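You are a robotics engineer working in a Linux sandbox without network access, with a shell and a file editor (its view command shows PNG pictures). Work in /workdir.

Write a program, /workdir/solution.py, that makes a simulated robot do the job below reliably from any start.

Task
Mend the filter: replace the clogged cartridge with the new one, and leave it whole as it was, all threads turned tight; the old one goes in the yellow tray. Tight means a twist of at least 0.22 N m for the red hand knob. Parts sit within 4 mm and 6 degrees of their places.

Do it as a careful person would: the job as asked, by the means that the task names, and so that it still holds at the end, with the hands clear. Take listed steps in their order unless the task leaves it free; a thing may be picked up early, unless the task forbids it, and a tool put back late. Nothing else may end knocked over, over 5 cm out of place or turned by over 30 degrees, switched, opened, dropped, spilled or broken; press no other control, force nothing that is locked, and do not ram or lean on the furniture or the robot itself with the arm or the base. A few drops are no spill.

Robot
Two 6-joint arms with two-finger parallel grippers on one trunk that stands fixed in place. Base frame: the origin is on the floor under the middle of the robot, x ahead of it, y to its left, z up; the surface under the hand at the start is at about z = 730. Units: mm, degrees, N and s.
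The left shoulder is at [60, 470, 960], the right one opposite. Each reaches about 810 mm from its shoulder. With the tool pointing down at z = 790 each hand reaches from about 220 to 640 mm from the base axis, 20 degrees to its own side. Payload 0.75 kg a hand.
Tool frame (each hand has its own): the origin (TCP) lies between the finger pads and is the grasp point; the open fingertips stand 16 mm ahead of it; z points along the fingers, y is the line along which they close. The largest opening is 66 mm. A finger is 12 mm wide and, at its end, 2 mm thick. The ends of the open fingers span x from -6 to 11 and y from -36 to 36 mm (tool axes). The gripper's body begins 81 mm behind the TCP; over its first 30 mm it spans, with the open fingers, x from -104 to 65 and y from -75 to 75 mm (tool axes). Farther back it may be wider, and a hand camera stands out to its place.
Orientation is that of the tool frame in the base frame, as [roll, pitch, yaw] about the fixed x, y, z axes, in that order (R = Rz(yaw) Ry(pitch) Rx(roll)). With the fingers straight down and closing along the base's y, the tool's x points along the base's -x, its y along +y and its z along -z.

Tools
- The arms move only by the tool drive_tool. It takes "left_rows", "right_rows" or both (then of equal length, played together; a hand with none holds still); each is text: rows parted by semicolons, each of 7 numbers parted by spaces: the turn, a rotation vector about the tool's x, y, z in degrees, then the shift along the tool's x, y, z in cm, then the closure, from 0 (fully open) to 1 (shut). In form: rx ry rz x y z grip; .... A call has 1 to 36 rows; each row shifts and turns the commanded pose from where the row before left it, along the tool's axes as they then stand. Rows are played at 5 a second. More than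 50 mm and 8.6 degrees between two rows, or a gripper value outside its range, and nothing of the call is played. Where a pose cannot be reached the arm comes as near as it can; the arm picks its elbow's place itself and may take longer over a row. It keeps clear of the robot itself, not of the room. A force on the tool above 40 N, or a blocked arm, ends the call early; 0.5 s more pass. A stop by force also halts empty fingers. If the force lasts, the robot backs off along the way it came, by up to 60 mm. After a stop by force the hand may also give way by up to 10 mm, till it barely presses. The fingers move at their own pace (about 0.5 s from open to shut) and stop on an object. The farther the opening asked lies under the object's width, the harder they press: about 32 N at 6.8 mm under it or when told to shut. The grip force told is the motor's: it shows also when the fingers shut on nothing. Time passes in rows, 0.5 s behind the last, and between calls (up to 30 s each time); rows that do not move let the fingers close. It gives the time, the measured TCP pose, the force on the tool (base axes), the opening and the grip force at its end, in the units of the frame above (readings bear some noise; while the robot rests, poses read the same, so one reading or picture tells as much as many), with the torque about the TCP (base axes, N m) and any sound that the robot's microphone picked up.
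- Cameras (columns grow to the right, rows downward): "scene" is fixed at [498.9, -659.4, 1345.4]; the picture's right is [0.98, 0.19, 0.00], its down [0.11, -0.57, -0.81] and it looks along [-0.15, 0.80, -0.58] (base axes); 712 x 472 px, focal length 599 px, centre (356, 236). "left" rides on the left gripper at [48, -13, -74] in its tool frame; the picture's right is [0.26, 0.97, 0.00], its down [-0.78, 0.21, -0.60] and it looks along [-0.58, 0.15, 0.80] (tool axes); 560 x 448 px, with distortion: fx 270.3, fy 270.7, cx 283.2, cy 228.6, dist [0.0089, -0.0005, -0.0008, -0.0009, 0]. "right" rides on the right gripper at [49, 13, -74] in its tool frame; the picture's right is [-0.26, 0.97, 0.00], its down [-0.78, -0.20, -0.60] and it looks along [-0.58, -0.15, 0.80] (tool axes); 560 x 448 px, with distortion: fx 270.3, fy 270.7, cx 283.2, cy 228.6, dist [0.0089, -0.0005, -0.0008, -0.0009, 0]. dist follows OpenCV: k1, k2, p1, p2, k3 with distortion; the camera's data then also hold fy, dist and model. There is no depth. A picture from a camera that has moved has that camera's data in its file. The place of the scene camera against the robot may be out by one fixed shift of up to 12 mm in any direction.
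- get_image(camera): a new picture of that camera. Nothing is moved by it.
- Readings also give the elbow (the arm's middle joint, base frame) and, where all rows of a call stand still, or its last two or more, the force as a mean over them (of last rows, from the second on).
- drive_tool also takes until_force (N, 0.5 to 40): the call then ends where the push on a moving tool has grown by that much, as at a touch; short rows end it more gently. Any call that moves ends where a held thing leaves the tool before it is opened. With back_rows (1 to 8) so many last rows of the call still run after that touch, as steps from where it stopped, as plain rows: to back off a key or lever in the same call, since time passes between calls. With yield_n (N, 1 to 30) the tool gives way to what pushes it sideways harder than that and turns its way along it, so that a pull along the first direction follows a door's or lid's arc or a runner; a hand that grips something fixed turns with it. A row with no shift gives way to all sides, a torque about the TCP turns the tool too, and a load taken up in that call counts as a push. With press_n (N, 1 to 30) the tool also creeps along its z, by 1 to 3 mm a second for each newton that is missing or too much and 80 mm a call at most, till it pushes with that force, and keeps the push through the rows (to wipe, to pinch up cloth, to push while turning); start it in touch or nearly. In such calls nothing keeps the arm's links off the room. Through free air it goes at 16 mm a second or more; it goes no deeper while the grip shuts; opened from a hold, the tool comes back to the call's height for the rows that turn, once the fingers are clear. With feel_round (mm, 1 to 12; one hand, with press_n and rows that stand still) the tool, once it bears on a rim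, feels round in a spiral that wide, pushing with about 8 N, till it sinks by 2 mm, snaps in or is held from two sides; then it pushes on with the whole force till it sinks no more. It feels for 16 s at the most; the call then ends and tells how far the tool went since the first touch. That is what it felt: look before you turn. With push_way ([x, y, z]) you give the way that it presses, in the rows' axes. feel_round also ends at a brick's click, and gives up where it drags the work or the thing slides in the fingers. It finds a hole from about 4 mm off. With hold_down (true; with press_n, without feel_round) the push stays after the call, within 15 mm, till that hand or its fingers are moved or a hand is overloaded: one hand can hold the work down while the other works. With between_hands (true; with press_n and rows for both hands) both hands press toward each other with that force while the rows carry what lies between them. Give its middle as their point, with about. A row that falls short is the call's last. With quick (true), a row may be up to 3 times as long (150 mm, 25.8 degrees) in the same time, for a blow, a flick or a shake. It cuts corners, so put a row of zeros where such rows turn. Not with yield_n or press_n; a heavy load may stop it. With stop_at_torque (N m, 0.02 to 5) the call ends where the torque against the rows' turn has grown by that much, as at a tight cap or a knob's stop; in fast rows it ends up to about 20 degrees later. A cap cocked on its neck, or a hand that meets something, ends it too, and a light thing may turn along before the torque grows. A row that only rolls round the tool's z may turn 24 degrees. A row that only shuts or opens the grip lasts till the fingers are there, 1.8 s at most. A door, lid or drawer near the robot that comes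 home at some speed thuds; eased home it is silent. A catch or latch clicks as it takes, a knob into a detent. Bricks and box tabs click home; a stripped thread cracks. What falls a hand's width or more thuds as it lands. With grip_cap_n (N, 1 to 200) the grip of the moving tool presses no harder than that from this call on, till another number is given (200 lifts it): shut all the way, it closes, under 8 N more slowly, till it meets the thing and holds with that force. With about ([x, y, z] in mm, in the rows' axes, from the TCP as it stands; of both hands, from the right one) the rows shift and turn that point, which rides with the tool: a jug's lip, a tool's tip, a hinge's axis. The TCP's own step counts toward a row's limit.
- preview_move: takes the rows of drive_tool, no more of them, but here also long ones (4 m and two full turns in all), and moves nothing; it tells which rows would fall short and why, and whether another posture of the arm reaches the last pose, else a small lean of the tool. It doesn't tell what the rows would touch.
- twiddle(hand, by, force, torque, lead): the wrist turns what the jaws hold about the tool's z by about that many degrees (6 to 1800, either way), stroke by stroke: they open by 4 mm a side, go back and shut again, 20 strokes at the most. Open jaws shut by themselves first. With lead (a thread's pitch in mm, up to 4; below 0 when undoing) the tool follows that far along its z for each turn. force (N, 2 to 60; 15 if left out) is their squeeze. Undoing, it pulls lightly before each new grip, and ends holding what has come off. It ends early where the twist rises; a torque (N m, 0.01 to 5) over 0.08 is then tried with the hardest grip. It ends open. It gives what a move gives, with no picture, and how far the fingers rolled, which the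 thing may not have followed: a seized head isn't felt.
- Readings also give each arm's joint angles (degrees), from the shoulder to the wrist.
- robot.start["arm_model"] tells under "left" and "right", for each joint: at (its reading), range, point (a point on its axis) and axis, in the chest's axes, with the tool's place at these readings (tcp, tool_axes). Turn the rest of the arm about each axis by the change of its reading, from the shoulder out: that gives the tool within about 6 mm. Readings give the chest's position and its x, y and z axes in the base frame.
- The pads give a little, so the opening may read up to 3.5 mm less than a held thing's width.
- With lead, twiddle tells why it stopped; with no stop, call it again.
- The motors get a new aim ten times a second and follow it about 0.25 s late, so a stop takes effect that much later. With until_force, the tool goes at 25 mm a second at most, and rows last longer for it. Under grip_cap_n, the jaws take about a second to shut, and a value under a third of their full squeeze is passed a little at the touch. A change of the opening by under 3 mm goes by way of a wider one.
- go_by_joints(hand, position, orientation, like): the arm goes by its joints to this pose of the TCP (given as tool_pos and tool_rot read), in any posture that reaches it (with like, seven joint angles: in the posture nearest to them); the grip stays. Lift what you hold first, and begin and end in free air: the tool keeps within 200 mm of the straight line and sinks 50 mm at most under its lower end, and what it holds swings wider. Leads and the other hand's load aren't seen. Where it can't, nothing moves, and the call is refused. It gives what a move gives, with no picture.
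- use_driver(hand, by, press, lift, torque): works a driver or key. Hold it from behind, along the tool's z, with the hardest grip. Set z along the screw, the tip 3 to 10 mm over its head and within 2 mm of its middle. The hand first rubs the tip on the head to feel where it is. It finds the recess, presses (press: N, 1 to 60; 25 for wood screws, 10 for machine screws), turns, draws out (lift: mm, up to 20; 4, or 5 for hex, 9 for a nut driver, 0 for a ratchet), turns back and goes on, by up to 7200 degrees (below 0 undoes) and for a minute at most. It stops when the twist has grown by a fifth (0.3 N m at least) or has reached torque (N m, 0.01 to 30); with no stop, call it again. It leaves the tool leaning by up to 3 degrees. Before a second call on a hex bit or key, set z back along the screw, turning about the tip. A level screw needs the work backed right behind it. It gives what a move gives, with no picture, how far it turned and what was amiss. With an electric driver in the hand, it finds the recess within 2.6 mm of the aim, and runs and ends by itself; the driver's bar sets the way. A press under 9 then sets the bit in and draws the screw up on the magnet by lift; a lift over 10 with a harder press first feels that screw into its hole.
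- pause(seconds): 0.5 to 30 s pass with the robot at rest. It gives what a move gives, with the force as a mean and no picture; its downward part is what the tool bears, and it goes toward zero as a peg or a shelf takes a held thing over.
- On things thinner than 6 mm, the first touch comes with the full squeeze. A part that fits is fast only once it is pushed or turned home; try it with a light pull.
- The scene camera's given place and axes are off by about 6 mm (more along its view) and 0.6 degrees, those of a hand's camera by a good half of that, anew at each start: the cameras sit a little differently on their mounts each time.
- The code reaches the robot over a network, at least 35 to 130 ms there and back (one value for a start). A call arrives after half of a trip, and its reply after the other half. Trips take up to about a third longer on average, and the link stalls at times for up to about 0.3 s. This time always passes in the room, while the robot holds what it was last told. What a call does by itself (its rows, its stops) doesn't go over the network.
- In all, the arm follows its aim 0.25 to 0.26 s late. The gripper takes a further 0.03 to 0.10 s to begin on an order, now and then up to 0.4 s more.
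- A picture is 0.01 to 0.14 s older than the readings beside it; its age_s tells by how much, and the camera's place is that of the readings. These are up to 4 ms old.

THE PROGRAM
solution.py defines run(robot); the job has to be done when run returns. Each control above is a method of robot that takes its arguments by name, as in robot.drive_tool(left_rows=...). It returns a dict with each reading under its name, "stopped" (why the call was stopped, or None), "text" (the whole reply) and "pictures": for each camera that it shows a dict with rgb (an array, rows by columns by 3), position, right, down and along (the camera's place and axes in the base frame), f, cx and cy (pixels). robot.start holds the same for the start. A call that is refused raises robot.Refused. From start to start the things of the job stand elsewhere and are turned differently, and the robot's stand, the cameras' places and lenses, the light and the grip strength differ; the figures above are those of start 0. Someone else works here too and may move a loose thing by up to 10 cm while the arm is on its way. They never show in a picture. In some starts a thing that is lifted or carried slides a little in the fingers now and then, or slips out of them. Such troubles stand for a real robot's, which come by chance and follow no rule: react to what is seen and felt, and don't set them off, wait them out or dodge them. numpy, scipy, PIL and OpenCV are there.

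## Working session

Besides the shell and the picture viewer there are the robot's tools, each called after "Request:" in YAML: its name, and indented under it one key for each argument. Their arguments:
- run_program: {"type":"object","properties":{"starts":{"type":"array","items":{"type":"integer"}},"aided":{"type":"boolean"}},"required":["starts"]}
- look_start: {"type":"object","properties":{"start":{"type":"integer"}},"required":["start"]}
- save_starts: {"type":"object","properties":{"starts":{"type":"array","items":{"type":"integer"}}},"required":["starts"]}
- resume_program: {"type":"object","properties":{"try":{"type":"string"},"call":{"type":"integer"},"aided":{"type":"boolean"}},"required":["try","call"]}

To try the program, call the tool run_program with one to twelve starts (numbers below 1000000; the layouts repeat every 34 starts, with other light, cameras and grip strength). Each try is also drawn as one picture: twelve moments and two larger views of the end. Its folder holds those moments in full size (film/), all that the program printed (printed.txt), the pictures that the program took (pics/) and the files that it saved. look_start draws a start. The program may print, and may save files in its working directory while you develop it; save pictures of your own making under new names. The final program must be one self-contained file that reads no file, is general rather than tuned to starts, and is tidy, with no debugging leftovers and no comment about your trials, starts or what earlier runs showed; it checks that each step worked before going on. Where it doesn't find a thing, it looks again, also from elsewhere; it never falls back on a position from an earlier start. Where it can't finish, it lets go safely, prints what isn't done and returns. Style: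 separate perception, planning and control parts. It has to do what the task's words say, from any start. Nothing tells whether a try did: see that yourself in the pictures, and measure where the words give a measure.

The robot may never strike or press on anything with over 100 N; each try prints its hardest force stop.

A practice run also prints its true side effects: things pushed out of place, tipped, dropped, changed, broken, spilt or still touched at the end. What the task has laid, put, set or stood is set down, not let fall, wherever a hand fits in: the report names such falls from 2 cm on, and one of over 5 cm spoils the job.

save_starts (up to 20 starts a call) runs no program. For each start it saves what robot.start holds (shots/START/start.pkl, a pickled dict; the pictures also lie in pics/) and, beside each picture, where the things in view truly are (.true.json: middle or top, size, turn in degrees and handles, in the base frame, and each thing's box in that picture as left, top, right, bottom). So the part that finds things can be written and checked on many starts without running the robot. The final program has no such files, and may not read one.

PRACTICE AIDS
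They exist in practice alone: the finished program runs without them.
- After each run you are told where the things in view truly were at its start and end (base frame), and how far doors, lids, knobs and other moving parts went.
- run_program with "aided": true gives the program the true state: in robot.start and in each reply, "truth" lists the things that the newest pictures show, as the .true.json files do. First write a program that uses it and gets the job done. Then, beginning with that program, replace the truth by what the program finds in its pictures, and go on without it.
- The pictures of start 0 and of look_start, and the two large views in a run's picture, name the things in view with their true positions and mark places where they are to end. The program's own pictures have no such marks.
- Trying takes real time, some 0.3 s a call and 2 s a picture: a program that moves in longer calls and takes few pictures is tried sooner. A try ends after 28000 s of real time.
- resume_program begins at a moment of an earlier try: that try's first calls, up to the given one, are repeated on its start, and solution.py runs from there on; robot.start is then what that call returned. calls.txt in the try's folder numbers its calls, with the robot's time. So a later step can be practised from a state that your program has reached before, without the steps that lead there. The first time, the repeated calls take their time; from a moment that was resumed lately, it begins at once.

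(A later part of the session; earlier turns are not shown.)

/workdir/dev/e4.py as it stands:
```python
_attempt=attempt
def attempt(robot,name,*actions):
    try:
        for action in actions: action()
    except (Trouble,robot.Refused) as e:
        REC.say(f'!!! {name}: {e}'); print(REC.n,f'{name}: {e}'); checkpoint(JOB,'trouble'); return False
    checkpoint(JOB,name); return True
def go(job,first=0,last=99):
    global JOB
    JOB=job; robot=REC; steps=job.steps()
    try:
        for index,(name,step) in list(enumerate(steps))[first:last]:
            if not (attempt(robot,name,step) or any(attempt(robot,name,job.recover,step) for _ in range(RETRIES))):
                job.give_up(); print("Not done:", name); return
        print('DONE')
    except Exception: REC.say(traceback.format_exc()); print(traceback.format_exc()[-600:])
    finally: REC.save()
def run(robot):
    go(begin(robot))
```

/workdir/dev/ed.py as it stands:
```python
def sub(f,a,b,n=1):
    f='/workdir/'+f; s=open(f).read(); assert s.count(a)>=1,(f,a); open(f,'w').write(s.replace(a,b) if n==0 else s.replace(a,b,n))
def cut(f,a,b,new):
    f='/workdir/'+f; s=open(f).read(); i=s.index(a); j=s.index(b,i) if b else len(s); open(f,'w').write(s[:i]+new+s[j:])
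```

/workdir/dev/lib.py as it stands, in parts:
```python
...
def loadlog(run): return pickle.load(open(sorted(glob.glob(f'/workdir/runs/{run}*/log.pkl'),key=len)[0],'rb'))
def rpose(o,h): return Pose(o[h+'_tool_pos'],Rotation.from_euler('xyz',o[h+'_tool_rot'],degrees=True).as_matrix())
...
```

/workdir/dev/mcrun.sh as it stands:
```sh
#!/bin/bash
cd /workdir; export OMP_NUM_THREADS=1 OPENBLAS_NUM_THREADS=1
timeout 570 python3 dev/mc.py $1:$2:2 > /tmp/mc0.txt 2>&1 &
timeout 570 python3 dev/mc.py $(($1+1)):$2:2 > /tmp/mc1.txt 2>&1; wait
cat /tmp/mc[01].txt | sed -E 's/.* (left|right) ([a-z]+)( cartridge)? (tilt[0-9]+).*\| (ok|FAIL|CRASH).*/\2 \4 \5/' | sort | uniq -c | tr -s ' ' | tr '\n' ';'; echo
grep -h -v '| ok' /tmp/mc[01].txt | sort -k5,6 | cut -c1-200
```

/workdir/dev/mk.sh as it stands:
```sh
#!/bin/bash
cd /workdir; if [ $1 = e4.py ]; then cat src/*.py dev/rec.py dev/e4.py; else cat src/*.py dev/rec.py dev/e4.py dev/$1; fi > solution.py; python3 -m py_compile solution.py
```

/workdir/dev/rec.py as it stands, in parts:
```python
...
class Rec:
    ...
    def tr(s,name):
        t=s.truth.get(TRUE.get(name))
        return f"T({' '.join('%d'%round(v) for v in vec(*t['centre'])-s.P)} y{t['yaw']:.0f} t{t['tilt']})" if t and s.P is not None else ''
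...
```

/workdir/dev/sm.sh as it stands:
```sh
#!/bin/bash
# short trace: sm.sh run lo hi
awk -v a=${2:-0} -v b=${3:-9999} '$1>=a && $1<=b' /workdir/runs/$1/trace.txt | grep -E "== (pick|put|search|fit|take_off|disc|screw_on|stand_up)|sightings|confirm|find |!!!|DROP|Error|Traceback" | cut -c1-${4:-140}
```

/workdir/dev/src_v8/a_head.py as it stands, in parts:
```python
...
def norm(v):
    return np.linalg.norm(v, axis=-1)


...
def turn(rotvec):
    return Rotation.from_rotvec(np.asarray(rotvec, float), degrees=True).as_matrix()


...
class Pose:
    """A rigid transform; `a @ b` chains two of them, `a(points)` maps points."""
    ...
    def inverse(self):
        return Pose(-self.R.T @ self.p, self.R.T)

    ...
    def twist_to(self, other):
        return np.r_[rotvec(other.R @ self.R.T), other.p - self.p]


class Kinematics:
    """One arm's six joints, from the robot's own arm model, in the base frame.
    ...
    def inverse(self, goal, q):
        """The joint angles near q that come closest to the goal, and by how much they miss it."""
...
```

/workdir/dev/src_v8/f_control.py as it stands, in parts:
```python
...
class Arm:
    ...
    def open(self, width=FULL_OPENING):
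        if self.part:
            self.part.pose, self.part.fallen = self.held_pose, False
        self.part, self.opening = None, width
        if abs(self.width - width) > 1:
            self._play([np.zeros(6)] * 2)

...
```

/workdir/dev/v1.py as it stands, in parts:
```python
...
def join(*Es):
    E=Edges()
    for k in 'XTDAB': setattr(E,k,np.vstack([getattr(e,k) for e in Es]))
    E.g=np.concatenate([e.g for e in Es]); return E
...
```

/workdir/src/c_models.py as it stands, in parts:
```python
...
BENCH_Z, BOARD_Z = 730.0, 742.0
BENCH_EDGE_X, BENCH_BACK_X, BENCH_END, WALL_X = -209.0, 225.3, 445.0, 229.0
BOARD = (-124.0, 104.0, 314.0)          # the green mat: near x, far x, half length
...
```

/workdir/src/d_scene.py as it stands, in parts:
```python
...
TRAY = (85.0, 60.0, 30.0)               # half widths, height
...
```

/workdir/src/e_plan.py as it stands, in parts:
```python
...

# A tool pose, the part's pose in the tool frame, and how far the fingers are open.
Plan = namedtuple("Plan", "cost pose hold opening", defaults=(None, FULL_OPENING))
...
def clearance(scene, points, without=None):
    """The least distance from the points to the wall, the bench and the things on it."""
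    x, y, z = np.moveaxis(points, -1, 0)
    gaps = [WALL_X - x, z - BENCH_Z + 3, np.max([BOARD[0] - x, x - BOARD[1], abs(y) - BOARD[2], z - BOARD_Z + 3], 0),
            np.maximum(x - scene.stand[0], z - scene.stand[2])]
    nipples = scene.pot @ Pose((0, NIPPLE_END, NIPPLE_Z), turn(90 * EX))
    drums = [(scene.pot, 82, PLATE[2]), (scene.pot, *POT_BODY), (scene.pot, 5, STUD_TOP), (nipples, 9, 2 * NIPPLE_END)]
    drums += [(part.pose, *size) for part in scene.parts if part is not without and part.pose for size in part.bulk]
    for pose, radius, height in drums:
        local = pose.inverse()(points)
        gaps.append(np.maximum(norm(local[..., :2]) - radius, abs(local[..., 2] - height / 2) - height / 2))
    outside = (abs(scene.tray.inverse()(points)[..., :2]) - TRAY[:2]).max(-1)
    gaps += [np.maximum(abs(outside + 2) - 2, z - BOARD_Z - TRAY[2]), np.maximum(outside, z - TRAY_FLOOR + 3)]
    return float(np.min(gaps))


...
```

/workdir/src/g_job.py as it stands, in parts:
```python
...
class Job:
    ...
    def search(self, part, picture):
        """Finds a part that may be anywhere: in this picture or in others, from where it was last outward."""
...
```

```bash
cd /workdir; python3 - <<'E'
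exec(open('/workdir/dev/ed.py').read())
cut('src/e_plan.py','    x, y, z = np.moveaxis(points, -1, 0)','    nipples = scene.pot @','''    boxes = [*FIXED_BOXES, ((-FAR, -FAR, 0), (scene.stand[0], FAR, scene.stand[2]))]
    gaps = [np.maximum(low - points, points - high).max(-1) for low, high in boxes]
''')
sub('src/e_plan.py','''    outside = (abs(scene.tray.inverse()(points)[..., :2]) - TRAY[:2]).max(-1)
''','''    outside, z = (abs(scene.tray.inverse()(points)[..., :2]) - TRAY[:2]).max(-1), points[..., 2]
''')
sub('src/e_plan.py','''# A tool pose, the part's pose''','''FAR = 2000.0
FIXED_BOXES = np.array([                # each by its lowest and its highest corner
    [(WALL_X, -FAR, 0), (FAR, FAR, FAR)],
    [(-FAR, -FAR, 0), (FAR, FAR, BENCH_Z - 3)],
    [(BOARD[0], -BOARD[2], 0), (BOARD[1], BOARD[2], BOARD_Z - 3)],
    [(0, 505, 0), (FAR, FAR, 1000)],    # the leaflets that stand on the benches to the left and right
    [(0, -FAR, 0), (FAR, -685, 1000)],
])

# A tool pose, the part's pose''')
sub('src/e_plan.py','''"""The least distance from the points to the wall, the bench and the things on it."""''','''"""The least distance from the points to the furniture and the things on it."""''')
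E
awk '$1>=114 && $1<=140' runs/021_start61/trace.txt | cut -c1-260 | sed 's/dq\[[^]]*\] err\[[^]]*\]//; s/ q\[[^]]*\]//' | cut -c1-200
```

```text
114   look l 1 b104/144 pl36/37  pot[-0.1 -0.1] y0.1 T(0 0 813 y-90 t0) 
114   follow new cartridge True [ -86.1 -115.2  783.3] tilt0 T(-85 -115 784 y-157 t0)
115 l t233.9 r9 p[ -85.7 -115.7  811.6] F[ 2.  -3.8 -0.3] Tz0.01 w65.8 tilt[  2.1 -11.7]  
116   look l 1 b78/116 pl26/31  pot[0.2 0.1] y0.1 T(0 0 813 y-90 t0) 
116   follow new cartridge True [ -85.8 -115.2  783.2] tilt0 T(-85 -115 784 y-157 t0)
117 l t235.4 r3 p[ -84.5 -116.1  811.2] F[ 1.3 -4.2 -0.5] Tz0.07 w51.4 tilt[  2.  -11.9]  
117 == lift_off left
117 DROP new cartridge 2 8
118 l t239.7 r8 p[ -84.1 -115.5  837.2] F[ 1.8 -1.7 -0.7] Tz0.02 w51.4 held[ -84.2 -114.   766.7][-0.1 -0.2]  
118 == bring_over_stud left
119 l t243.5 r16 p[-14.4  -9.8 966.2] F[-8.1  1.3 -3.7] Tz-0.06 w51.5 held[-16.7  -9.6 895.8][1.5 0.8]  
120   hold not seen
120   look l 1 b129/145 pl18/36  pot[-0.3  0.2] y0.0 T(0 0 813 y-90 t0) hold[-1.2  0.  -0.3] lean12.1,0.0 mid[-17.7  -8.9 939.8] T(-16 -18 918 y-148 t14)
120   find_pot False [ -0.3   0.2 742. ] y0.0 T(0 0 813 y-90 t0)
120 == thread_on left 
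121 l t246.1 r7 p[  7.6   4.8 962.4] F[-1.4  1.2 -1.5] Tz0.01 w51.4 held[  8.3   5.6 891.9][-0.9  0.3]  
122   hold not seen
122   look l 1 b146/169 pl2/21  pot[-0.3  0.2] y0.0 T(0 0 813 y-90 t0) hold[-1.2  0.  -0.3] lean12.1,0.0 mid[  7.7   5.9 934.6] T(14 -12 915 y-149 t28)
123 l t248.0 r4 p[  6.7   4.2 961.2] F[ 2.4 -2.5  0.9] Tz0.02 w51.4 held[  7.3   5.  890.7][-0.8  0.3]  
124 l t249.4 r4 p[  0.8   0.8 959.4] F[-5.   6.9 -4. ] Tz0.00 w51.4 held[  0.8   1.7 888.9][-0.3  0.2]  
125 l t250.8 r4 p[  0.9   0.2 960.2] F[-3.1  3.8 -2.2] Tz0.01 w51.4 held[  0.9   1.  889.7][-0.3  0.3]  
126 l t252.4 r4 p[  0.7  -0.3 960.5] F[ 0.1  0.3 -0.7] Tz0.02 w51.4 held[  0.5   0.3 890. ][-0.1  0.4]  
127 l t254.6 r8 p[  0.6  -4.  942.2] F[-3.   2.2  1.8] Tz-0.03 w51.4 held[ -0.7  -2.7 871.7][ 0.8 -0.1]  
128 l t258.4 r16 p[  5.7 -23.9 886.7] F[-0.8 -4.  38.5] Tz-0.06 w51.4 held[  9.8 -30.6 816.6][-3.7  6.4]  
129 l t260.4 r7 p[  4.9 -19.2 889.4] F[  5.6 -13.4   2.1] Tz0.01 w51.4 held[  9.9 -25.6 819.3][-4.4  6.1]  
130   look l 1 b95/127 pl0/0  pot[-0.3  0.2] y0.0 T(0 2 814 y-90 t1) hold[ 5.2 -0.2  0.1] lean1.0,-0.2 mid[ 12.8 -35.4 853.1] T(13 -35 853 y-146 t18)
131 l t263.2 r10 p[  8.8 -16.6 886.7] F[  6.4 -10.7  17.3] Tz-0.02 w51.4 held[ 18.9 -33.9 806.6][-5.7  8.6]  
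132 l t265.2 r7 p[  5.3 -10.9 891.7] F[ 11.7 -17.9   4.7] Tz0.08 w51.4 held[ 14.4 -26.4 811.1][-5.1  7.4]  
133   look l 1 b96/146 pl13/26  pot[0.3 1.7] y4.2 T(4 10 816 y-86 t3) hold[ 5.1 -0.1 -0. ] lean-0.0,-0.5 mid[ 10.8 -25.4 852.9] T(11 -21 853 y-146 t9)
134 l t268.0 r10 p[  5.8 -22.3 886.1] F[ 2.6 -9.6 19.8] Tz0.02 w51.4 held[ 12.7 -34.1 804.4][-3.6  4.8]  
135 l t270.0 r7 p[  4.  -15.9 890.7] F[  5.9 -11.    0.7] Tz0.08 w51.4 held[ 10.6 -25.8 808.7][-3.4  3.5]  
136   look l 1 b94/145 pl28/43  pot[1.3 2.2] y4.4 T(3 10 816 y-86 t3) hold[ 5.2 -0.2 -0.1] lean-0.6,-0.6 mid[  7.8 -24.5 851.4] T(8 -19 851 y-147 t5)
136 !!! fit the new cartridge: the new cartridge does not go down on its seat
136 checkpoint trouble
136 == recover
136 == come_clear
137 l t271.1 r1 p[  3.2 -20.9 891.4] F[ 0.8 -4.9 -3.5] Tz0.08 w51.4 held[ 10.5 -32.8 809.8][-3.9  4.9]  
137 == lift_off left
138 l t273.9 r11 p[  8.  -20.1 980.5] F[-8.5 10.5 -5.6] Tz-0.00 w51.4 held[ 15.9 -32.4 899.1][-4.3  5.2]  
139   look l 1 b138/176 pl24/28  pot[2.2 2.3] y4.5 T(3 7 813 y-86 t0) hold[ 5.2 -0.2 -0.1] lean-0.6,-0.5 mid[ 12.3 -28.  941.3] T(12 -24 941 y-147 t6)
139   find_pot True [  3.4   2.8 742. ] y3.8 T(3 7 813 y-86 t0)
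139 == fit new cartridge
139 == fetch new cartridge left
139 == pass_on new cartridge left
139 == put left [-90. -40. 742.]
139 == hover left [-90. -40. 742.]
140 l t278.2 r17 p[-86.6 -34.7 865.5] F[-2.9  4.3 -2.9] Tz-0.00 w51.4 held[-88.1 -39.2 783.1][-0.  -0.3]  
```

```bash
cd /workdir; cat > /tmp/h.py <<'E'
import glob,re
import numpy as np
for f in sorted(glob.glob('/workdir/runs/0[12]*/trace.txt')):
    r=int(f.split('/')[3][:3])
    if r<14: continue
    L=open(f).read().split('\n'); out=[]; cur=''
    for i,l in enumerate(L):
        m=re.match(r'\d+ == pick \w+ (\w+)',l)
        if m: cur=m.group(1)
        if 'DROP' in l: out.append(l.split()[0]+':DROP')
        if 'slipped' in l and 'DROP' not in ' '.join(L[i-3:i]): out.append(l.split()[0]+':SLIP-'+cur)
        if 'hold not seen' in l: out.append(l.split()[0]+':NS-'+cur+re.search(r'lean(\S+),',L[i+1]).group(1))
        m=re.search(r'hold\[([^\]]*)\] lean(\S+),',l)
        if m:
            h=np.array(m.group(1).split(),float)
            if np.linalg.norm(h)>5: out.append(f"{l.split()[0]}:{cur}{h.round().astype(int)}{float(m.group(2)):.0f}".replace(' ',','))
    if out: print(f.split('/')[3],*out[:12])
E
python3 /tmp/h.py | cut -c1-220
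```

```text
014_start2 263:NS-knob0.0 265:NS-knob0.0
014_start21 140:SLIP-hood
014_start27 13:NS-new-50.5
014_start4 22:NS-new-49.9
014_start7 36:NS-new-50.1
014_start8 24:NS-new-60.1 103:SLIP-knob
014_start9 59:SLIP-knob
015_start1 22:SLIP-new 36:NS-new-50.2
015_start10 11:new[,,7,,,1,-10]125 25:new[,4,,1,-8]-60
015_start6 66:SLIP-hood
016_start14 138:SLIP-hood
016_start17 104:SLIP-new 121:new[-5,-1,,7]127 124:new[-6,-1,,7]127
016_start23 55:SLIP-knob 112:SLIP-new
019_start36 78:DROP 436:DROP
019_start37 91:DROP 208:DROP 229:NS-knob-140.1 229:knob[6,0,5]-140 244:knob[4,0,4]40
019_start39 50:DROP 124:DROP
019_start40 63:DROP
020_start36 67:DROP
020_start40 65:DROP
020_start45 60:DROP 94:DROP 131:DROP
021_start35 28:new[-7,,0,12]-60 93:DROP 151:DROP
021_start38 11:SLIP-new 40:SLIP-new 117:DROP 175:DROP 178:new[-5,,0,-1]12 208:DROP
021_start41 172:DROP
021_start42 163:DROP 191:DROP 220:DROP
021_start43 58:DROP
021_start44 32:new[-6,,0,,9]-54 100:DROP 128:DROP
021_start61 24:NS-new-50.0 117:DROP 120:NS-new12.1 122:NS-new12.1 130:new[5,0,0]1 133:new[5,0,0]-0 136:new[5,0,0]-1 139:new[5,0,0]-1 141:new[5,0,0]-0 157:DROP 203:DROP
021_start64 138:DROP 170:DROP
024_start43 100:knob[4,0,4]-138
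026_start44 153:old[-2,,0,,6]-69 166:NS-old-50.0
```

```bash
cd /workdir; export OMP_NUM_THREADS=1; (python3 dev/mock.py $(seq 0 2 33) > /tmp/a0.txt &  python3 dev/mock.py $(seq 1 2 33) > /tmp/a1.txt; wait); cat /tmp/a[01].txt | grep -c rows; grep -h '!!!' /tmp/a[01].txt; grep -ho " c[0-9]\{3\}\|)c[0-9]\{3\}\|c-1" /tmp/a[01].txt | sort | uniq -c | tr '\n' ' '; dev/mcrun.sh 0 200
```

```text
34
      1  c218       1  c227       1  c229       1  c246       1  c316 
Still running in the background as job /tmp/bash_jobs.1000/3bed4f6a4678 (pid 8912).
```

```bash
cat /tmp/bash_jobs.1000/3bed4f6a4678/stdout | cut -c1-260; wc -l /tmp/mc[01].txt
```

```text
34
      1  c218       1  c227       1  c229       1  c246       1  c316  11 hood tilt0 ok; 13 hood tilt90 ok; 5 knob tilt0 ok; 3 knob tilt180 ok; 12 knob tilt45 ok; 13 knob tilt90 ok; 9 new tilt0 ok; 29 new tilt90 ok; 4 old tilt0 ok; 23 old tilt90 ok;
   59 /tmp/mc0.txt
   63 /tmp/mc1.txt
  122 total
```

```bash
cd /workdir; dev/mk.sh e8.py
```

```text
(no output)
```

Request:
run_program:
  starts: [105,106,111,114,115,123,134,136]
  aided: true

```text
start 105: the program ran to its end; ended at 526 s after 261 calls; force stops 0; side effects: none; picture: runs/027_start105/film.png
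truly, at the start (base frame, mm): new cartridge middle [514.0, -247.0, 784.0], turned 102.0 degrees; filter hood middle [420.0, 50.0, 834.0], turned -90.0 degrees; red hand knob middle [420.0, 50.0, 885.0], turned -90.0 degrees; clogged cartridge middle [420.0, 50.0, 804.0], turned -90.0 degrees; yellow tray top [420.0, 295.0, 746.0], turned -90.0 degrees; dust filter pot middle [420.0, 50.0, 813.0], turned -90.0 degrees; filter kit board middle [410.0, 50.0, 736.0], turned -90.0 degrees; yellow tray middle [420.0, 295.0, 757.0], turned -90.0 degrees
truly, at the end (base frame, mm): new cartridge middle [421.0, 49.0, 804.0], turned 88.0 degrees; filter hood middle [420.0, 49.0, 834.0], turned -90.0 degrees; red hand knob middle [420.0, 50.0, 885.0], turned 154.0 degrees; clogged cartridge middle [421.0, 293.0, 788.0], turned -70.0 degrees; yellow tray top [420.0, 295.0, 746.0], turned -90.0 degrees; dust filter pot middle [420.0, 50.0, 813.0], turned -90.0 degrees; yellow tray middle [420.0, 295.0, 757.0], turned -90.0 degrees; filter kit board middle [410.0, 50.0, 736.0], turned -90.0 degrees; blue mailer left inner wall middle [115.0, -686.0, 731.0], turned to 0.0 degrees (shut 90.0, open 0.0)
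truly, parts that move: blue mailer left inner wall turns from 90 (shut) to 0 (open) degrees: 0 at the start, 0 to 0 on the way, 0 at the end
54 DROP knob
55 take off the knob: the knob slipped out of the fingers
108 DROP new cartridge
109 fit the new cartridge: the new cartridge slipped out of the fingers
143 DROP new cartridge
144 fit the new cartridge: the new cartridge slipped out of the fingers
DONE

start 106: the program ran to its end; ended at 627 s after 336 calls; force stops 0; side effects: none; picture: runs/027_start106/film.png
truly, at the start (base frame, mm): new cartridge middle [601.0, -220.0, 756.0], turned 88.0 degrees; filter hood middle [420.0, -50.0, 834.0], turned -90.0 degrees; red hand knob middle [420.0, -50.0, 885.0], turned -90.0 degrees; clogged cartridge middle [420.0, -50.0, 804.0], turned -90.0 degrees; yellow tray top [420.0, 195.0, 746.0], turned -90.0 degrees; yellow tray middle [420.0, 195.0, 757.0], turned -90.0 degrees; dust filter pot middle [420.0, -50.0, 813.0], turned -90.0 degrees; filter kit board middle [410.0, -50.0, 736.0], turned -90.0 degrees
truly, at the end (base frame, mm): new cartridge middle [422.0, -49.0, 804.0], turned -116.0 degrees; filter hood middle [421.0, -49.0, 834.0], turned 0.0 degrees; red hand knob middle [366.0, -167.0, 754.0], turned 2.0 degrees; clogged cartridge middle [421.0, 193.0, 788.0], turned -106.0 degrees; yellow tray top [420.0, 195.0, 746.0], turned -90.0 degrees; dust filter pot middle [421.0, -49.0, 813.0], turned -90.0 degrees; yellow tray middle [420.0, 195.0, 757.0], turned -90.0 degrees; filter kit board middle [410.0, -50.0, 736.0], turned -90.0 degrees
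156 DROP hood
157 fit the hood: the hood slipped out of the fingers
182 DROP knob
183 screw on the knob: the knob slipped out of the fingers
209 DROP knob
210 screw on the knob: the knob slipped out of the fingers
253 screw on the knob: the knob is not to be seen
292 screw on the knob: the knob is not to be seen
332 screw on the knob: the knob is not to be seen
Not done: screw on the knob

start 111: the program ran to its end; ended at 409 s after 213 calls; force stops 0; side effects: none; picture: runs/027_start111/film.png
truly, at the start (base frame, mm): new cartridge middle [330.0, -152.0, 784.0], turned -132.0 degrees; filter hood middle [420.0, 0.0, 834.0], turned -90.0 degrees; red hand knob middle [420.0, 0.0, 885.0], turned -90.0 degrees; clogged cartridge middle [420.0, 0.0, 804.0], turned -90.0 degrees; yellow tray top [420.0, 245.0, 746.0], turned -90.0 degrees; yellow tray middle [420.0, 245.0, 757.0], turned -90.0 degrees; dust filter pot middle [420.0, 0.0, 813.0], turned -90.0 degrees; filter kit board middle [410.0, 0.0, 736.0], turned -90.0 degrees
truly, at the end (base frame, mm): new cartridge middle [421.0, 1.0, 804.0], turned -121.0 degrees; filter hood middle [421.0, 1.0, 834.0], turned -91.0 degrees; red hand knob middle [421.0, 0.0, 885.0], turned -146.0 degrees; clogged cartridge middle [423.0, 243.0, 788.0], turned -88.0 degrees; yellow tray top [420.0, 245.0, 746.0], turned -90.0 degrees; dust filter pot middle [421.0, 0.0, 813.0], turned -90.0 degrees; yellow tray middle [420.0, 245.0, 757.0], turned -90.0 degrees; filter kit board middle [410.0, 0.0, 736.0], turned -90.0 degrees; spindle leaflet middle [523.0, 730.0, 863.0], turned -90.0 degrees
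DONE

start 114: the program ran to its end; ended at 430 s after 224 calls; force stops 0; side effects: none; picture: runs/027_start114/film.png
truly, at the start (base frame, mm): new cartridge middle [386.0, -215.0, 784.0], turned 148.0 degrees; filter hood middle [420.0, 0.0, 834.0], turned -90.0 degrees; red hand knob middle [420.0, 0.0, 885.0], turned -90.0 degrees; clogged cartridge middle [420.0, 0.0, 804.0], turned -90.0 degrees; yellow tray top [420.0, 245.0, 746.0], turned -90.0 degrees; yellow tray middle [420.0, 245.0, 757.0], turned -90.0 degrees; dust filter pot middle [420.0, 0.0, 813.0], turned -90.0 degrees; filter kit board middle [410.0, 0.0, 736.0], turned -90.0 degrees
truly, at the end (base frame, mm): new cartridge middle [421.0, 0.0, 804.0], turned 178.0 degrees; filter hood middle [421.0, 0.0, 834.0], turned -91.0 degrees; red hand knob middle [420.0, 0.0, 885.0], turned -180.0 degrees; clogged cartridge middle [421.0, 244.0, 788.0], turned -100.0 degrees; yellow tray top [420.0, 245.0, 746.0], turned -90.0 degrees; dust filter pot middle [420.0, 0.0, 813.0], turned -90.0 degrees; yellow tray middle [420.0, 245.0, 757.0], turned -90.0 degrees; filter kit board middle [410.0, 0.0, 736.0], turned -90.0 degrees; gold trimming burr middle [335.0, 740.0, 773.0], turned -90.0 degrees; spindle leaflet middle [524.0, 730.0, 863.0], turned -90.0 degrees
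121 DROP new cartridge
155 DROP knob
DONE

start 115: the program ran to its end; ended at 430 s after 229 calls; force stops 0; side effects: none; picture: runs/027_start115/film.png
truly, at the start (base frame, mm): new cartridge middle [508.0, -60.0, 784.0], turned -156.0 degrees; filter hood middle [420.0, 100.0, 834.0], turned -90.0 degrees; red hand knob middle [420.0, 100.0, 885.0], turned -90.0 degrees; clogged cartridge middle [420.0, 100.0, 804.0], turned -90.0 degrees; yellow tray top [420.0, 345.0, 746.0], turned -90.0 degrees; dust filter pot middle [420.0, 100.0, 813.0], turned -90.0 degrees; filter kit board middle [410.0, 100.0, 736.0], turned -90.0 degrees; yellow tray middle [420.0, 345.0, 757.0], turned -90.0 degrees
truly, at the end (base frame, mm): new cartridge middle [421.0, 99.0, 804.0], turned -118.0 degrees; filter hood middle [420.0, 99.0, 834.0], turned -126.0 degrees; red hand knob middle [420.0, 100.0, 885.0], turned 49.0 degrees; clogged cartridge middle [421.0, 343.0, 788.0], turned -56.0 degrees; yellow tray top [420.0, 345.0, 746.0], turned -90.0 degrees; dust filter pot middle [420.0, 100.0, 813.0], turned -90.0 degrees; filter kit board middle [410.0, 100.0, 736.0], turned -90.0 degrees; yellow tray middle [420.0, 345.0, 757.0], turned -90.0 degrees; blue mailer left lid wing middle [290.0, -725.0, 731.0], turned to 0.0 degrees (shut 90.0, open 0.0); blue mailer left back ear middle [202.0, -715.0, 731.0], turned to 0.0 degrees (shut 90.0, open 0.0)
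truly, parts that move: blue mailer left lid wing turns from 90 (shut) to 0 (open) degrees: 0 at the start, 0 to 0 on the way, 0 at the end; blue mailer left back ear turns from 90 (shut) to 0 (open) degrees: 0 at the start, 0 to 0 on the way, 0 at the end
93 DROP new cartridge
98 fit the new cartridge: something is in the way of the new cartridge
105 fit the new cartridge: something is in the way of the new cartridge
112 fit the new cartridge: something is in the way of the new cartridge
114 fit the new cartridge: the new cartridge slipped out of the fingers
168 DROP knob
DONE

start 123: the program ran to its end; ended at 405 s after 213 calls; force stops 0; side effects: none; picture: runs/027_start123/film.png
truly, at the start (base frame, mm): new cartridge middle [542.0, -99.0, 784.0], turned -37.0 degrees; filter hood middle [470.0, 100.0, 834.0], turned -90.0 degrees; red hand knob middle [470.0, 100.0, 885.0], turned -90.0 degrees; clogged cartridge middle [470.0, 100.0, 804.0], turned -90.0 degrees; yellow tray top [470.0, 345.0, 746.0], turned -90.0 degrees; dust filter pot middle [470.0, 100.0, 813.0], turned -90.0 degrees; filter kit board middle [460.0, 100.0, 736.0], turned -90.0 degrees; yellow tray middle [470.0, 345.0, 757.0], turned -90.0 degrees
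truly, at the end (base frame, mm): new cartridge middle [470.0, 98.0, 804.0], turned -8.0 degrees; filter hood middle [472.0, 99.0, 834.0], turned -85.0 degrees; red hand knob middle [471.0, 99.0, 885.0], turned 49.0 degrees; clogged cartridge middle [475.0, 343.0, 788.0], turned -60.0 degrees; yellow tray top [470.0, 345.0, 746.0], turned -90.0 degrees; pad carton middle [165.0, -530.0, 738.0], turned -86.0 degrees; dust filter pot middle [471.0, 99.0, 813.0], turned -90.0 degrees; yellow tray middle [470.0, 345.0, 757.0], turned -90.0 degrees; filter kit board middle [460.0, 100.0, 736.0], turned -90.0 degrees; blue mailer left inner wall middle [165.0, -636.0, 731.0], turned to 0.0 degrees (shut 90.0, open 0.0); blue mailer left wall top middle [165.0, -670.0, 731.0], turned to 0.0 degrees (shut 90.0, open 0.0); blue mailer left back ear middle [252.0, -715.0, 731.0], turned to 0.0 degrees (shut 90.0, open 0.0); blue mailer left lid wing middle [340.0, -725.0, 731.0], turned to 0.0 degrees (shut 90.0, open 0.0); blue mailer left outer wall middle [165.0, -705.0, 731.0], turned to -0.0 degrees (shut 90.0, open 0.0)
truly, parts that move: blue mailer left inner wall turns from 90 (shut) to 0 (open) degrees: 0 at the start, 0 to 0 on the way, 0 at the end; blue mailer left back ear turns from 90 (shut) to 0 (open) degrees: 0 at the start, 0 to 0 on the way, 0 at the end; blue mailer left lid wing turns from 90 (shut) to 0 (open) degrees: 0 at the start, 0 to 0 on the way, 0 at the end; blue mailer left outer wall turns from 90 (shut) to 0 (open) degrees: -0 at the start, -0 to -0 on the way, -0 at the end; blue mailer left wall top turns from 90 (shut) to 0 (open) degrees: 0 at the start, 0 to 0 on the way, 0 at the end
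127 DROP hood
128 fit the hood: the hood slipped out of the fingers
DONE

start 134: the program ran to its end; ended at 482 s after 245 calls; force stops 0; side effects: none; picture: runs/027_start134/film.png
truly, at the start (base frame, mm): new cartridge middle [485.0, -122.0, 784.0], turned 149.0 degrees; filter hood middle [420.0, 150.0, 834.0], turned -90.0 degrees; red hand knob middle [420.0, 150.0, 885.0], turned -90.0 degrees; clogged cartridge middle [420.0, 150.0, 804.0], turned -90.0 degrees; yellow tray top [420.0, 395.0, 746.0], turned -90.0 degrees; yellow tray middle [420.0, 395.0, 757.0], turned -90.0 degrees; dust filter pot middle [420.0, 150.0, 813.0], turned -90.0 degrees; filter kit board middle [410.0, 150.0, 736.0], turned -90.0 degrees
truly, at the end (base frame, mm): new cartridge middle [421.0, 149.0, 804.0], turned -169.0 degrees; filter hood middle [422.0, 149.0, 834.0], turned -107.0 degrees; red hand knob middle [421.0, 149.0, 885.0], turned -17.0 degrees; clogged cartridge middle [423.0, 393.0, 788.0], turned -47.0 degrees; yellow tray top [421.0, 395.0, 746.0], turned -90.0 degrees; dust filter pot middle [421.0, 149.0, 813.0], turned -90.0 degrees; yellow tray middle [421.0, 395.0, 757.0], turned -90.0 degrees; filter kit board middle [410.0, 150.0, 736.0], turned -90.0 degrees; blue mailer left inner wall middle [115.0, -586.0, 731.0], turned to 0.0 degrees (shut 90.0, open 0.0); blue mailer left lid wing middle [290.0, -675.0, 731.0], turned to 0.0 degrees (shut 90.0, open 0.0); blue mailer left back ear middle [202.0, -665.0, 731.0], turned to 0.0 degrees (shut 90.0, open 0.0); blue mailer left wall top middle [115.0, -620.0, 731.0], turned to 0.0 degrees (shut 90.0, open 0.0); blue mailer left outer wall middle [115.0,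 -655.0, 731.0], turned to -0.0 degrees (shut 90.0, open 0.0)
truly, parts that move: blue mailer left inner wall turns from 90 (shut) to 0 (open) degrees: 0 at the start, 0 to 0 on the way, 0 at the end; blue mailer left lid wing turns from 90 (shut) to 0 (open) degrees: 0 at the start, 0 to 0 on the way, 0 at the end; blue mailer left back ear turns from 90 (shut) to 0 (open) degrees: 0 at the start, 0 to 0 on the way, 0 at the end; blue mailer left outer wall turns from 90 (shut) to 0 (open) degrees: -0 at the start, -0 to -0 on the way, -0 at the end; blue mailer left wall top turns from 90 (shut) to 0 (open) degrees: 0 at the start, 0 to 0 on the way, 0 at the end
58 DROP knob
60 take off the knob: something is in the way of the knob
77 take off the hood: the hood slipped out of the fingers
172 DROP knob
183 screw on the knob: the knob slipped out of the fingers
DONE

start 136: the program ran to its end; ended at 603 s after 280 calls; force stops 2, the hardest at 47 N; side effects: none; picture: runs/027_start136/film.png
truly, at the start (base frame, mm): new cartridge middle [542.0, -230.0, 784.0], turned -178.0 degrees; filter hood middle [470.0, -100.0, 834.0], turned -90.0 degrees; red hand knob middle [470.0, -100.0, 885.0], turned -90.0 degrees; clogged cartridge middle [470.0, -100.0, 804.0], turned -90.0 degrees; yellow tray top [470.0, 145.0, 746.0], turned -90.0 degrees; yellow tray middle [470.0, 145.0, 757.0], turned -90.0 degrees; dust filter pot middle [470.0, -100.0, 813.0], turned -90.0 degrees; filter kit board middle [460.0, -100.0, 736.0], turned -90.0 degrees
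truly, at the end (base frame, mm): new cartridge middle [470.0, -98.0, 804.0], turned 113.0 degrees; filter hood middle [471.0, -98.0, 834.0], turned 154.0 degrees; red hand knob middle [471.0, -99.0, 885.0], turned -115.0 degrees; clogged cartridge middle [471.0, 143.0, 788.0], turned -59.0 degrees; yellow tray top [470.0, 145.0, 746.0], turned -90.0 degrees; dust filter pot middle [471.0, -99.0, 813.0], turned -90.0 degrees; gold trimming burr middle [385.0, 640.0, 773.0], turned -90.0 degrees; filter kit board middle [460.0, -100.0, 736.0], turned -90.0 degrees; spindle leaflet middle [574.0, 630.0, 863.0], turned -90.0 degrees; yellow tray middle [470.0, 145.0, 757.0], turned -90.0 degrees
59 DROP knob
60 take off the knob: the knob slipped out of the fingers
85 DROP hood
86 take off the hood: the hood slipped out of the fingers
179 DROP knob
180 screw on the knob: the knob slipped out of the fingers
192 screw on the knob: the fingers did not get round the knob
196 screw on the knob: the arm was stopped on its way
204 screw on the knob: the fingers did not get round the knob
DONE
```

```bash
cd /workdir; cat > dev/tr.sh <<'E'
#!/bin/bash
# tr.sh run lo hi [width]: compact trace
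awk -v a=$2 -v b=$3 '$1>=a && $1<=b' /workdir/runs/$1/trace.txt | sed 's/dq\[[^]]*\] err\[[^]]*\]//; s/ q\[[^]]*\]//; s/pot\[[^]]*\] y[-0-9.]* T([^)]*)//; s/  */ /g; s/\.0\b//g; s/ t[0-9.]* r/ r/; s/ Tz[-0-9.]*//' | grep -v "checkpoint\|== hover\|== come_clear\|== fetch" | cut -c1-${4:-150}
E
chmod +x dev/tr.sh; dev/sm.sh 027_start106 209 253 150; dev/tr.sh 027_start115 92 99; dev/tr.sh 027_start136 179 204 170
```

```text
209 DROP knob 3 36
210 !!! screw on the knob: the knob slipped out of the fingers
214   find knob False [ -8.1 -27.7 913.3] tilt0 y-123 T(-54 -117 754 y2 t0)
214 == search knob 
214   sightings knob T(-54 -117 754 y2 t0)
216   sightings knob [ -55. -117.  754.]t0 [ -55. -117.  754.]t0 [ -58. -112.  766.]t105 T(-54 -117 754 y2 t0)
218   sightings knob [ -54. -116.  754.]t0 [ -54. -116.  754.]t0 [ -60. -110.  766.]t118 T(-54 -117 754 y2 t0)
218   confirm knob True [ -54.  -117.8  752.5] tilt2 T(-54 -117 754 y2 t0)
218 == screw_on_knob
218 == pick right knob 
220   find knob False [ -54.  -117.8  752.5] tilt2 y23 T(-54 -117 754 y2 t0)
220 == search knob 
220   sightings knob T(-54 -117 754 y2 t0)
222   sightings knob T(-54 -117 754 y2 t0)
224   sightings knob T(-54 -117 754 y2 t0)
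226   sightings knob T(-54 -117 754 y2 t0)
228   sightings knob T(-54 -117 754 y2 t0)
231   sightings knob T(-54 -117 754 y2 t0)
233   sightings knob T(-54 -117 754 y2 t0)
235   sightings knob T(-54 -117 754 y2 t0)
237   sightings knob T(-54 -117 754 y2 t0)
240   sightings knob T(-54 -117 754 y2 t0)
243   sightings knob T(-54 -117 754 y2 t0)
246   sightings knob T(-54 -117 754 y2 t0)
249   sightings knob T(-54 -117 754 y2 t0)
251   sightings knob T(-54 -117 754 y2 t0)
253   sightings knob T(-54 -117 754 y2 t0)
253 !!! screw on the knob: the knob is not to be seen
92 r r4 p[ 88.2 -159.5 810.4] F[ 0.2 0.2 -2.1] w66 tilt[17.5 8.6] 
93 r r3 p[ 87.8 -160.2 810.6] F[-3.2 -4.3 -0.6] w52.6 tilt[17.4 8.3] 
93 == lift_off right
93 DROP new cartridge 3 8
94 r r8 p[ 88.9 -160.5 839.7] F[0.5 0.5 1.3] w50.9 held[ 90. -160.4 770.6][-0.3 0.3] 
94 == put right [ -90. -120. 742.]
95 r r11 p[ -89.4 -121. 857.3] F[-0.5 -2.7 -3.3] w50.9 held[ -87.9 -120.5 788.2][-0.6 0.1] 
96 hold not seen
96 look r 1 b75/75 pl31/38 hold[ 0.8 -0. 0.3] lean19.7,0 mid[ -89.1 -122.1 830.8] T(-89 -123 803 y-140 t1)
96 == set_down right [ -90. -120. 742.]
97 r r10 p[ -81.3 -114.5 835.9] F[-0.2 -6.4 21.9] w48.7 held[ -78. -110.8 767. ][-2.2 -2.6] 
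98 r r5 p[ -81.3 -114.5 836.1] F[ 1.1 -1.2 11.2] w48.7 held[ -78.1 -110.6 767.1][-2.1 -2.8] 
98 !!! fit the new cartridge: something is in the way of the new cartridge
98 == recover
99 r r1 p[ -81.8 -114.4 836.3] F[-1.1 -3.8 -2. ] w48.7 held[ -78.5 -110.8 767.3][-2.1 -2.5] 
99 == lift_off right
179 r r8 p[ -31.5 -131.8 790.9] F[-2.9 -1.7 -1.9] w36.7 held[ -31.6 -132.1 770.9][0. 0.1] 
179 == start_thread right
179 == bring_over_stud right
179 DROP knob 6 36
180 r r57 p[ -2.2 -48.7 919.6] F[-6.9 -5.7 -1.2] w24.9 tilt[-0.5 -0.7] 
180 !!! screw on the knob: the knob slipped out of the fingers
180 == recover
181 r r15 p[-41. -19.7 905. ] F[7.2 6.5 0. ] w24.9 tilt[-2.3 -2. ] 
182 r r2 p[-41.8 -19.5 904.3] F[ 5.7 4.6 -0.2] w66.1 tilt[-2.3 -2.1] 
183 r r7 p[-42.5 -10.1 928.6] F[7.4 7.3 0.3] w66.1 tilt[-2.4 -0.1] 
184 look r 1 b188/189 pl50/54 
184 find_pot True [ -0.1 0.1 742. ] y-0 T(0 0 813 y-90 t0)
184 follow knob False False T(-28 -125 754 y-41 t0)
184 find knob False [ -2.3 -48.6 911.6] tilt1 y157 T(-28 -125 754 y-41 t0)
184 == search knob 
184 sightings knob [ -29. -125. 754.]t0 [ -29. -125. 754.]t0 [ -30. -120. 761.]t11 T(-28 -125 754 y-41 t0)
185 r r29 p[ -4.1 -2.2 953.6] F[-8.2 -7.5 -2.3] w66.1 tilt[1. 0.6] right hand out of reach, approached as far as the arm can: row 12 (row 12: joint 6 at its end (1 is at 
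186 look r 1 b198/198 pl25/26 
186 sightings knob [ -28. -126. 754.]t0 [ -28. -126. 754.]t0 [ -25. -123. 761.]t13 T(-28 -125 754 y-41 t0)
186 confirm knob True [ -28.4 -126.2 752.9] tilt2 T(-28 -125 754 y-41 t0)
186 == screw_on_knob
186 == pick right knob 
187 r r34 p[-202.4 -249.1 797.1] F[ 1.6 1.4 -3.2] w66.1 tilt[11.4 6.5] 
188 look r 1 b139/142 pl10/15 
188 follow knob True [ -25.1 -124.3 753.7] tilt0 T(-28 -125 754 y-41 t0)
189 r r28 p[-228.1 -264.1 787.7] F[ 3.4 2.6 -4.1] w66.1 tilt[11.9 6.7] right hand out of reach, approached as far as the arm can: row 3 (row 3: the arm would meet the rob
191 r r38 p[ 127.7 -269.8 774.8] F[10. 1.3 -2.5] w66.1 tilt[-10.8 5.9] 
192 look r 1 b110/110 pl12/12 
192 follow knob False False T(-28 -125 754 y-41 t0)
192 !!! screw on the knob: the fingers did not get round the knob
192 == recover
193 r r5 p[ 49. -248.8 761.7] F[ 7.7 -1.8 2.9] w66.1 tilt[-0.8 8.8] 
194 r r11 p[ -11.9 -302. 759.5] F[-0.9 -0.4 1.5] w66.1 tilt[-0.3 20.2] 
195 look r 0 b22/23 pl0/0 
195 find_pot False [ 0. 0.1 742. ] y0.4 T(0 0 813 y-90 t0)
195 follow knob False False T(-28 -125 754 y-41 t0)
195 find knob False [ -25.1 -124.3 753.7] tilt0 y-26 T(-28 -125 754 y-41 t0)
195 == search knob 
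195 sightings knob T(-28 -125 754 y-41 t0)
196 r r25 p[ -10.9 -302.5 757.3] F[ 3.6 -2.7 6.6] w66.1 tilt[-6.1 22.8] stops so far: 1, the hardest at 43 N | stopped in row 5 (right hand): the force on the tool passed
196 !!! screw on the knob: the arm was stopped on its way
196 == recover
197 r r5 p[ -38.9 -226.4 793.6] F[ 0.5 -0.5 -4.6] w66.1 tilt[-14.3 9.6] stops so far: 1, the hardest at 43 N
198 r r11 p[ -60.5 -168.6 888.5] F[-0.9 -0.3 0.7] w66.1 tilt[-10. -8.3] stops so far: 1, the hardest at 43 N
199 look r 1 b114/114 pl0/0 
199 find_pot False [ 0. 0.1 742. ] y0.4 T(0 0 813 y-90 t0)
199 follow knob True [ -28. -125.3 753.6] tilt0 T(-28 -125 754 y-41 t0)
199 == screw_on_knob
199 == pick right knob 
200 r r14 p[ -60.4 -169.4 887.9] F[-1.8 -1.4 -0.8] w66.1 tilt[-10.1 -8.3] right hand out of reach, approached as far as the arm can: row 1 (row 1: joint 6 at its end (1 i
201 look r 1 b116/116 pl0/0 
201 follow knob True [ -28. -125.4 753.5] tilt0 T(-28 -125 754 y-41 t0)
202 r r18 p[-52.5 -70.5 837.8] F[ -6.2 -12.3 0.6] w64.4 tilt[-2.5 12.3] stops so far: 1, the hardest at 43 N
203 r r15 p[-87.3 -51.8 807.9] F[-8.2 -8.2 7.4] w63 tilt[-5.6 13.9] stops so far: 2, the hardest at 47 N | stopped in row 6 (right hand): the force on the tool passed its
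204 look r 1 b59/59 pl28/28 
204 follow knob True [ -27.9 -126. 753.5] tilt0 T(-28 -125 754 y-41 t0)
204 !!! screw on the knob: the fingers did not get round the knob
204 == recover
```

```bash
cd /workdir; grep -c "out of reach, appr" runs/0[12]*/trace.txt | grep -v ":0"; grep -h "out of reach, appr" runs/027_start136/trace.txt runs/01[4-6]*/trace.txt | sed 's/.*hand out of reach/OOR/' | cut -c1-700 | head -6; cat > /tmp/cmd.py <<'E'
exec(open('/workdir/dev/lib.py').read())
log=loadlog(sys.argv[1])[0]; h=sys.argv[2]; c=rpose(log[0][2],h)
for i,(n,k,o) in enumerate(log):
    if n!='drive_tool' or h+'_rows' not in k: continue
    for r in k[h+'_rows'].split(';'):
        r=np.array(r.split(),float); c=c@Pose(r[3:6]*10,turn(r[:3]))
    m=rpose(o,h); t=m.twist_to(c)
    if int(sys.argv[3])<=i<=int(sys.argv[4]): print(i,len(k[h+'_rows'].split(';')),t.round(0),'OOR'*('out of reach' in o['text']),'STOP'*bool(o['stopped']))
    if o['stopped']: c=m
E
python3 /tmp/cmd.py 027_start136 right 178 208
```

```text
runs/027_start106/trace.txt:30
runs/027_start136/trace.txt:3
OOR, approached as far as the arm can: row 12 (row 12: joint 6 at its end (1 is at the shoulder); short by 2.0 mm and 4.0 degrees)
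OOR, approached as far as the arm can: row 3 (row 3: the arm would meet the robot's body; short by 19.0 mm and 8.0 degrees)
OOR, approached as far as the arm can: row 1 (row 1: joint 6 at its end (1 is at the shoulder); short by 11.0 mm and 6.0 degrees) | stops so far: 1, the hardest at 43 N
178 3 [ 0. -0. -0. -0. -2.  3.]  
179 8 [ 0. -1. -0.  2. -0.  4.]  
180 36 [-0.  0.  0. -0.  1. -5.]  
181 15 [ 1. -1. -1. -0.  1. 13.]  
182 2 [ 1. -1. -1.  0.  1. 14.]  
183 7 [ 2. -1. -0.  1. -1. 14.]  
185 29 [-20.   8.  36. -57. 184.  -8.] OOR 
187 34 [-19.   8.  37. 127.  82. 119.]  
189 28 [-14.   7. -61. 210. 246.  99.] OOR 
190 36 [-14.  10. -83.  34. -92.  98.] OOR 
191 2 [-15.   9. -83.  36. -93. 112.]  
193 5 [-14.   9. -82. 125. -29.  94.]  
194 11 [-14.  10. -83. 115.  74. 104.]  
196 25 [-41. -36.  34. -39. 233. 215.]  STOP
197 5 [ 1. -1.  0.  6.  3. 14.]  
198 11 [1. 1. 0. 2. 0. 4.]  
200 14 [  5. -13.  27.  13.  87. -58.] OOR 
202 18 [  7. -13.  28. -30.  95. -47.]  
203 15 [   1.  -12.    3.   22.   77. -124.]  STOP
205 2 [ 0. -1.  3.  4. 10. -2.]  
206 2 [ 0. -1.  3.  4.  9. -2.]  
207 8 [ 0.  0.  1. -2.  0.  5.]  
```

```bash
cd /workdir; awk '$1>=183 && $1<=189' runs/027_start136/trace.txt | grep " r t" | cut -c1-130; python3 - <<'E'
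exec(open('/workdir/dev/lib.py').read())
log=loadlog('027_start136')[0]
print(log[185][2]['text'][-900:]); print(Kinematics(log[0][2],'right').limits)
E
python3 /tmp/cmd.py 027_start106 right 208 226;  awk '$1>=209 && $1<=222' runs/027_start106/trace.txt | grep " r t" | cut -c1-130,170-330
```

```text
183 r t385.6 r7 p[-42.5 -10.1 928.6] q[ 43.6  35.1  62.9   2.8  82.8 -84.3] F[7.4 7.3 0.3] Tz-0.01 w66.1 tilt[-2.4 -0.1]  
185 r t391.2 r29 p[ -4.1  -2.2 953.6] q[  41.9   41.2   47.3    1.1   89.4 -175.2] F[-8.2 -7.5 -2.3] Tz-0.03 w66.1 tilt[1.  0.6]  
187 r t402.4 r34 p[-202.4 -249.1  797.1] q[ 30.5  -0.3 153.6  -0.5  12.6 -17.6] F[ 1.6  1.4 -3.2] Tz0.00 w66.1 tilt[11.4  6.5]  
189 r t403.9 r28 p[-228.1 -264.1  787.7] q[ 30.5  -2.1 160.9  -2.4   6.3  -3.4] F[ 3.4  2.6 -4.1] Tz-0.04 w66.1 tilt[11.9  6.7]  r
t: 391.2
left_tool_pos: [299.2, 411.1, 1033.9]
left_tool_rot: [-178.8, -5.4, -83.1]
left_force: [-0.1, 0.7, 0.3]
left_torque: [0.0, 0.0, 0.01]
left_width: 65.5
left_grip_force: 0.1
left_joint angles: [9.8, -23.0, 0.0, 118.1, 4.9, 82.3, 106.2]
left_elbow: [-1.0, 481.0, 1258.9]
right_tool_pos: [466.3, -100.2, 955.0]
right_tool_rot: [-179.1, -2.1, 46.7]
right_force: [-8.2, -7.5, -2.3]
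right_torque: [0.13, -0.14, 0.03]
right_width: 66.1
right_grip_force: 0.1
right_joint angles: [41.9, 41.2, 0.0, 47.3, 1.1, 89.4, 175.1]
right_elbow: [240.0, -308.1, 1147.1]
right hand out of reach, approached as far as the arm can: row 12 (row 12: joint 6 at its end (1 is at the shoulder); short by 2.0 mm and 4.0 degrees)
right joints allow a turn about the tool's z of: [0.0, -350.0]
chest position: [-0.0, 0.1, 960.1]
chest axes: [[1.0, 0.0, 0.0], [0.0, 1.0, 0.0], [0.0, 0.0, 1.0]]
[[-175.  175.]
 [-104.   70.]
 [   2.  178.]
 [-175.  175.]
 [-105.  126.]
 [-175.  175.]]
208 3 [-0.  0. -0. -0. -0.  0.]  
209 8 [ 0. -0. -0.  1.  1.  4.]  
210 36 [-0.  0.  0. -0.  0. -3.]  
211 11 [ 1. -1.  0. -1.  1. 15.]  
212 2 [ 1. -1.  0.  0.  1. 16.]  
213 7 [ 2. -1. -0. -1. -1. 13.]  
215 20 [-0.  1. -0. -2. -2. -3.]  
217 15 [ -17.    2.   23. -147.   88. -101.] OOR 
219 33 [  -9.  -31.  -37. -516. -134. -379.] OOR 
221 25 [ -13.   -0. -103. -162.  -29. -864.] OOR 
223 20 [  -18.   112.   -65.  -241.    75. -1230.] OOR 
225 26 [ -92. -109.  -17. -306. -216. -996.] OOR 
209 r t456.3 r8 p[ -58.  -118.7  789.1] q[  44.4   30.8  100.4    0.1   50.4 -133.9] F[ 0.8  0.8 -2.4] Tz-0.03 w36.8 held[ -58.  -
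210 r t464.2 r52 p[ -7.6 -28.3 922.1] q[47.7 38.4 58.5 -0.3 84.6 79.9] F[-3.8 -5.7 -0.3] Tz0.03 w25.0 tilt[ 0.4 -0. ]  heard: thud
211 r t467.2 r11 p[-36.1 -22.5 907. ] q[50.4 37.5 63.  -0.  83.4 -8.6] F[ 6.   6.6 -0.5] Tz0.02 w25.0 tilt[-1.3 -1.7]  
212 r t469.3 r2 p[-36.8 -22.3 905.7] q[50.4 37.5 63.3 -0.  83.1 -8.8] F[4.9 4.4 0.9] Tz-0.03 w65.9 tilt[-1.3 -1.7]  
213 r t471.3 r7 p[-47.8 -10.5 932.3] q[51.4 36.9 59.2  2.  87.5 -9.6] F[6.3 9.1 1. ] Tz0.03 w65.9 tilt[-2.7 -0.2]  
215 r t478.1 r20 p[-163.2   69.5  928.1] q[  74.7   39.9   56.9  -19.4   87.9 -103.2] F[-0.2  3.1  1.6] Tz-0.04 w65.9 tilt[17.9 -7
217 r t481.7 r15 p[-197.4  115.6  926.5] q[  79.    61.5   16.   -19.5  110.9 -104.8] F[-0.5 -4.1  0. ] Tz-0.00 w65.9 tilt[ 16.6 -hed as far as the arm can: row 6 (row 6: the arm is stretched; short by 6.0 mm and 1.0 degrees)
219 r t486.0 r33 p[-354.2  124.7  851. ] q[  97.    68.7   18.6  -24.1  111.7 -107.9] F[ 1.7 -8.4  0.8] Tz0.04 w65.9 tilt[ 24.2 -1ed as far as the arm can: row 5 (row 5: the arm would meet the robot's body; short by 45.0 mm and 5.0 degrees)
221 r t487.1 r25 p[-354.2  124.8  851.5] q[  97.    69.1   17.9  -24.1  112.1 -107.8] F[ 1.  -7.7  1.1] Tz0.01 w65.9 tilt[ 24.1 -1ed as far as the arm can: row 1 (row 1: joint 2 at its end (1 is at the shoulder); short by 32.0 mm and 8.0 degrees)
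```

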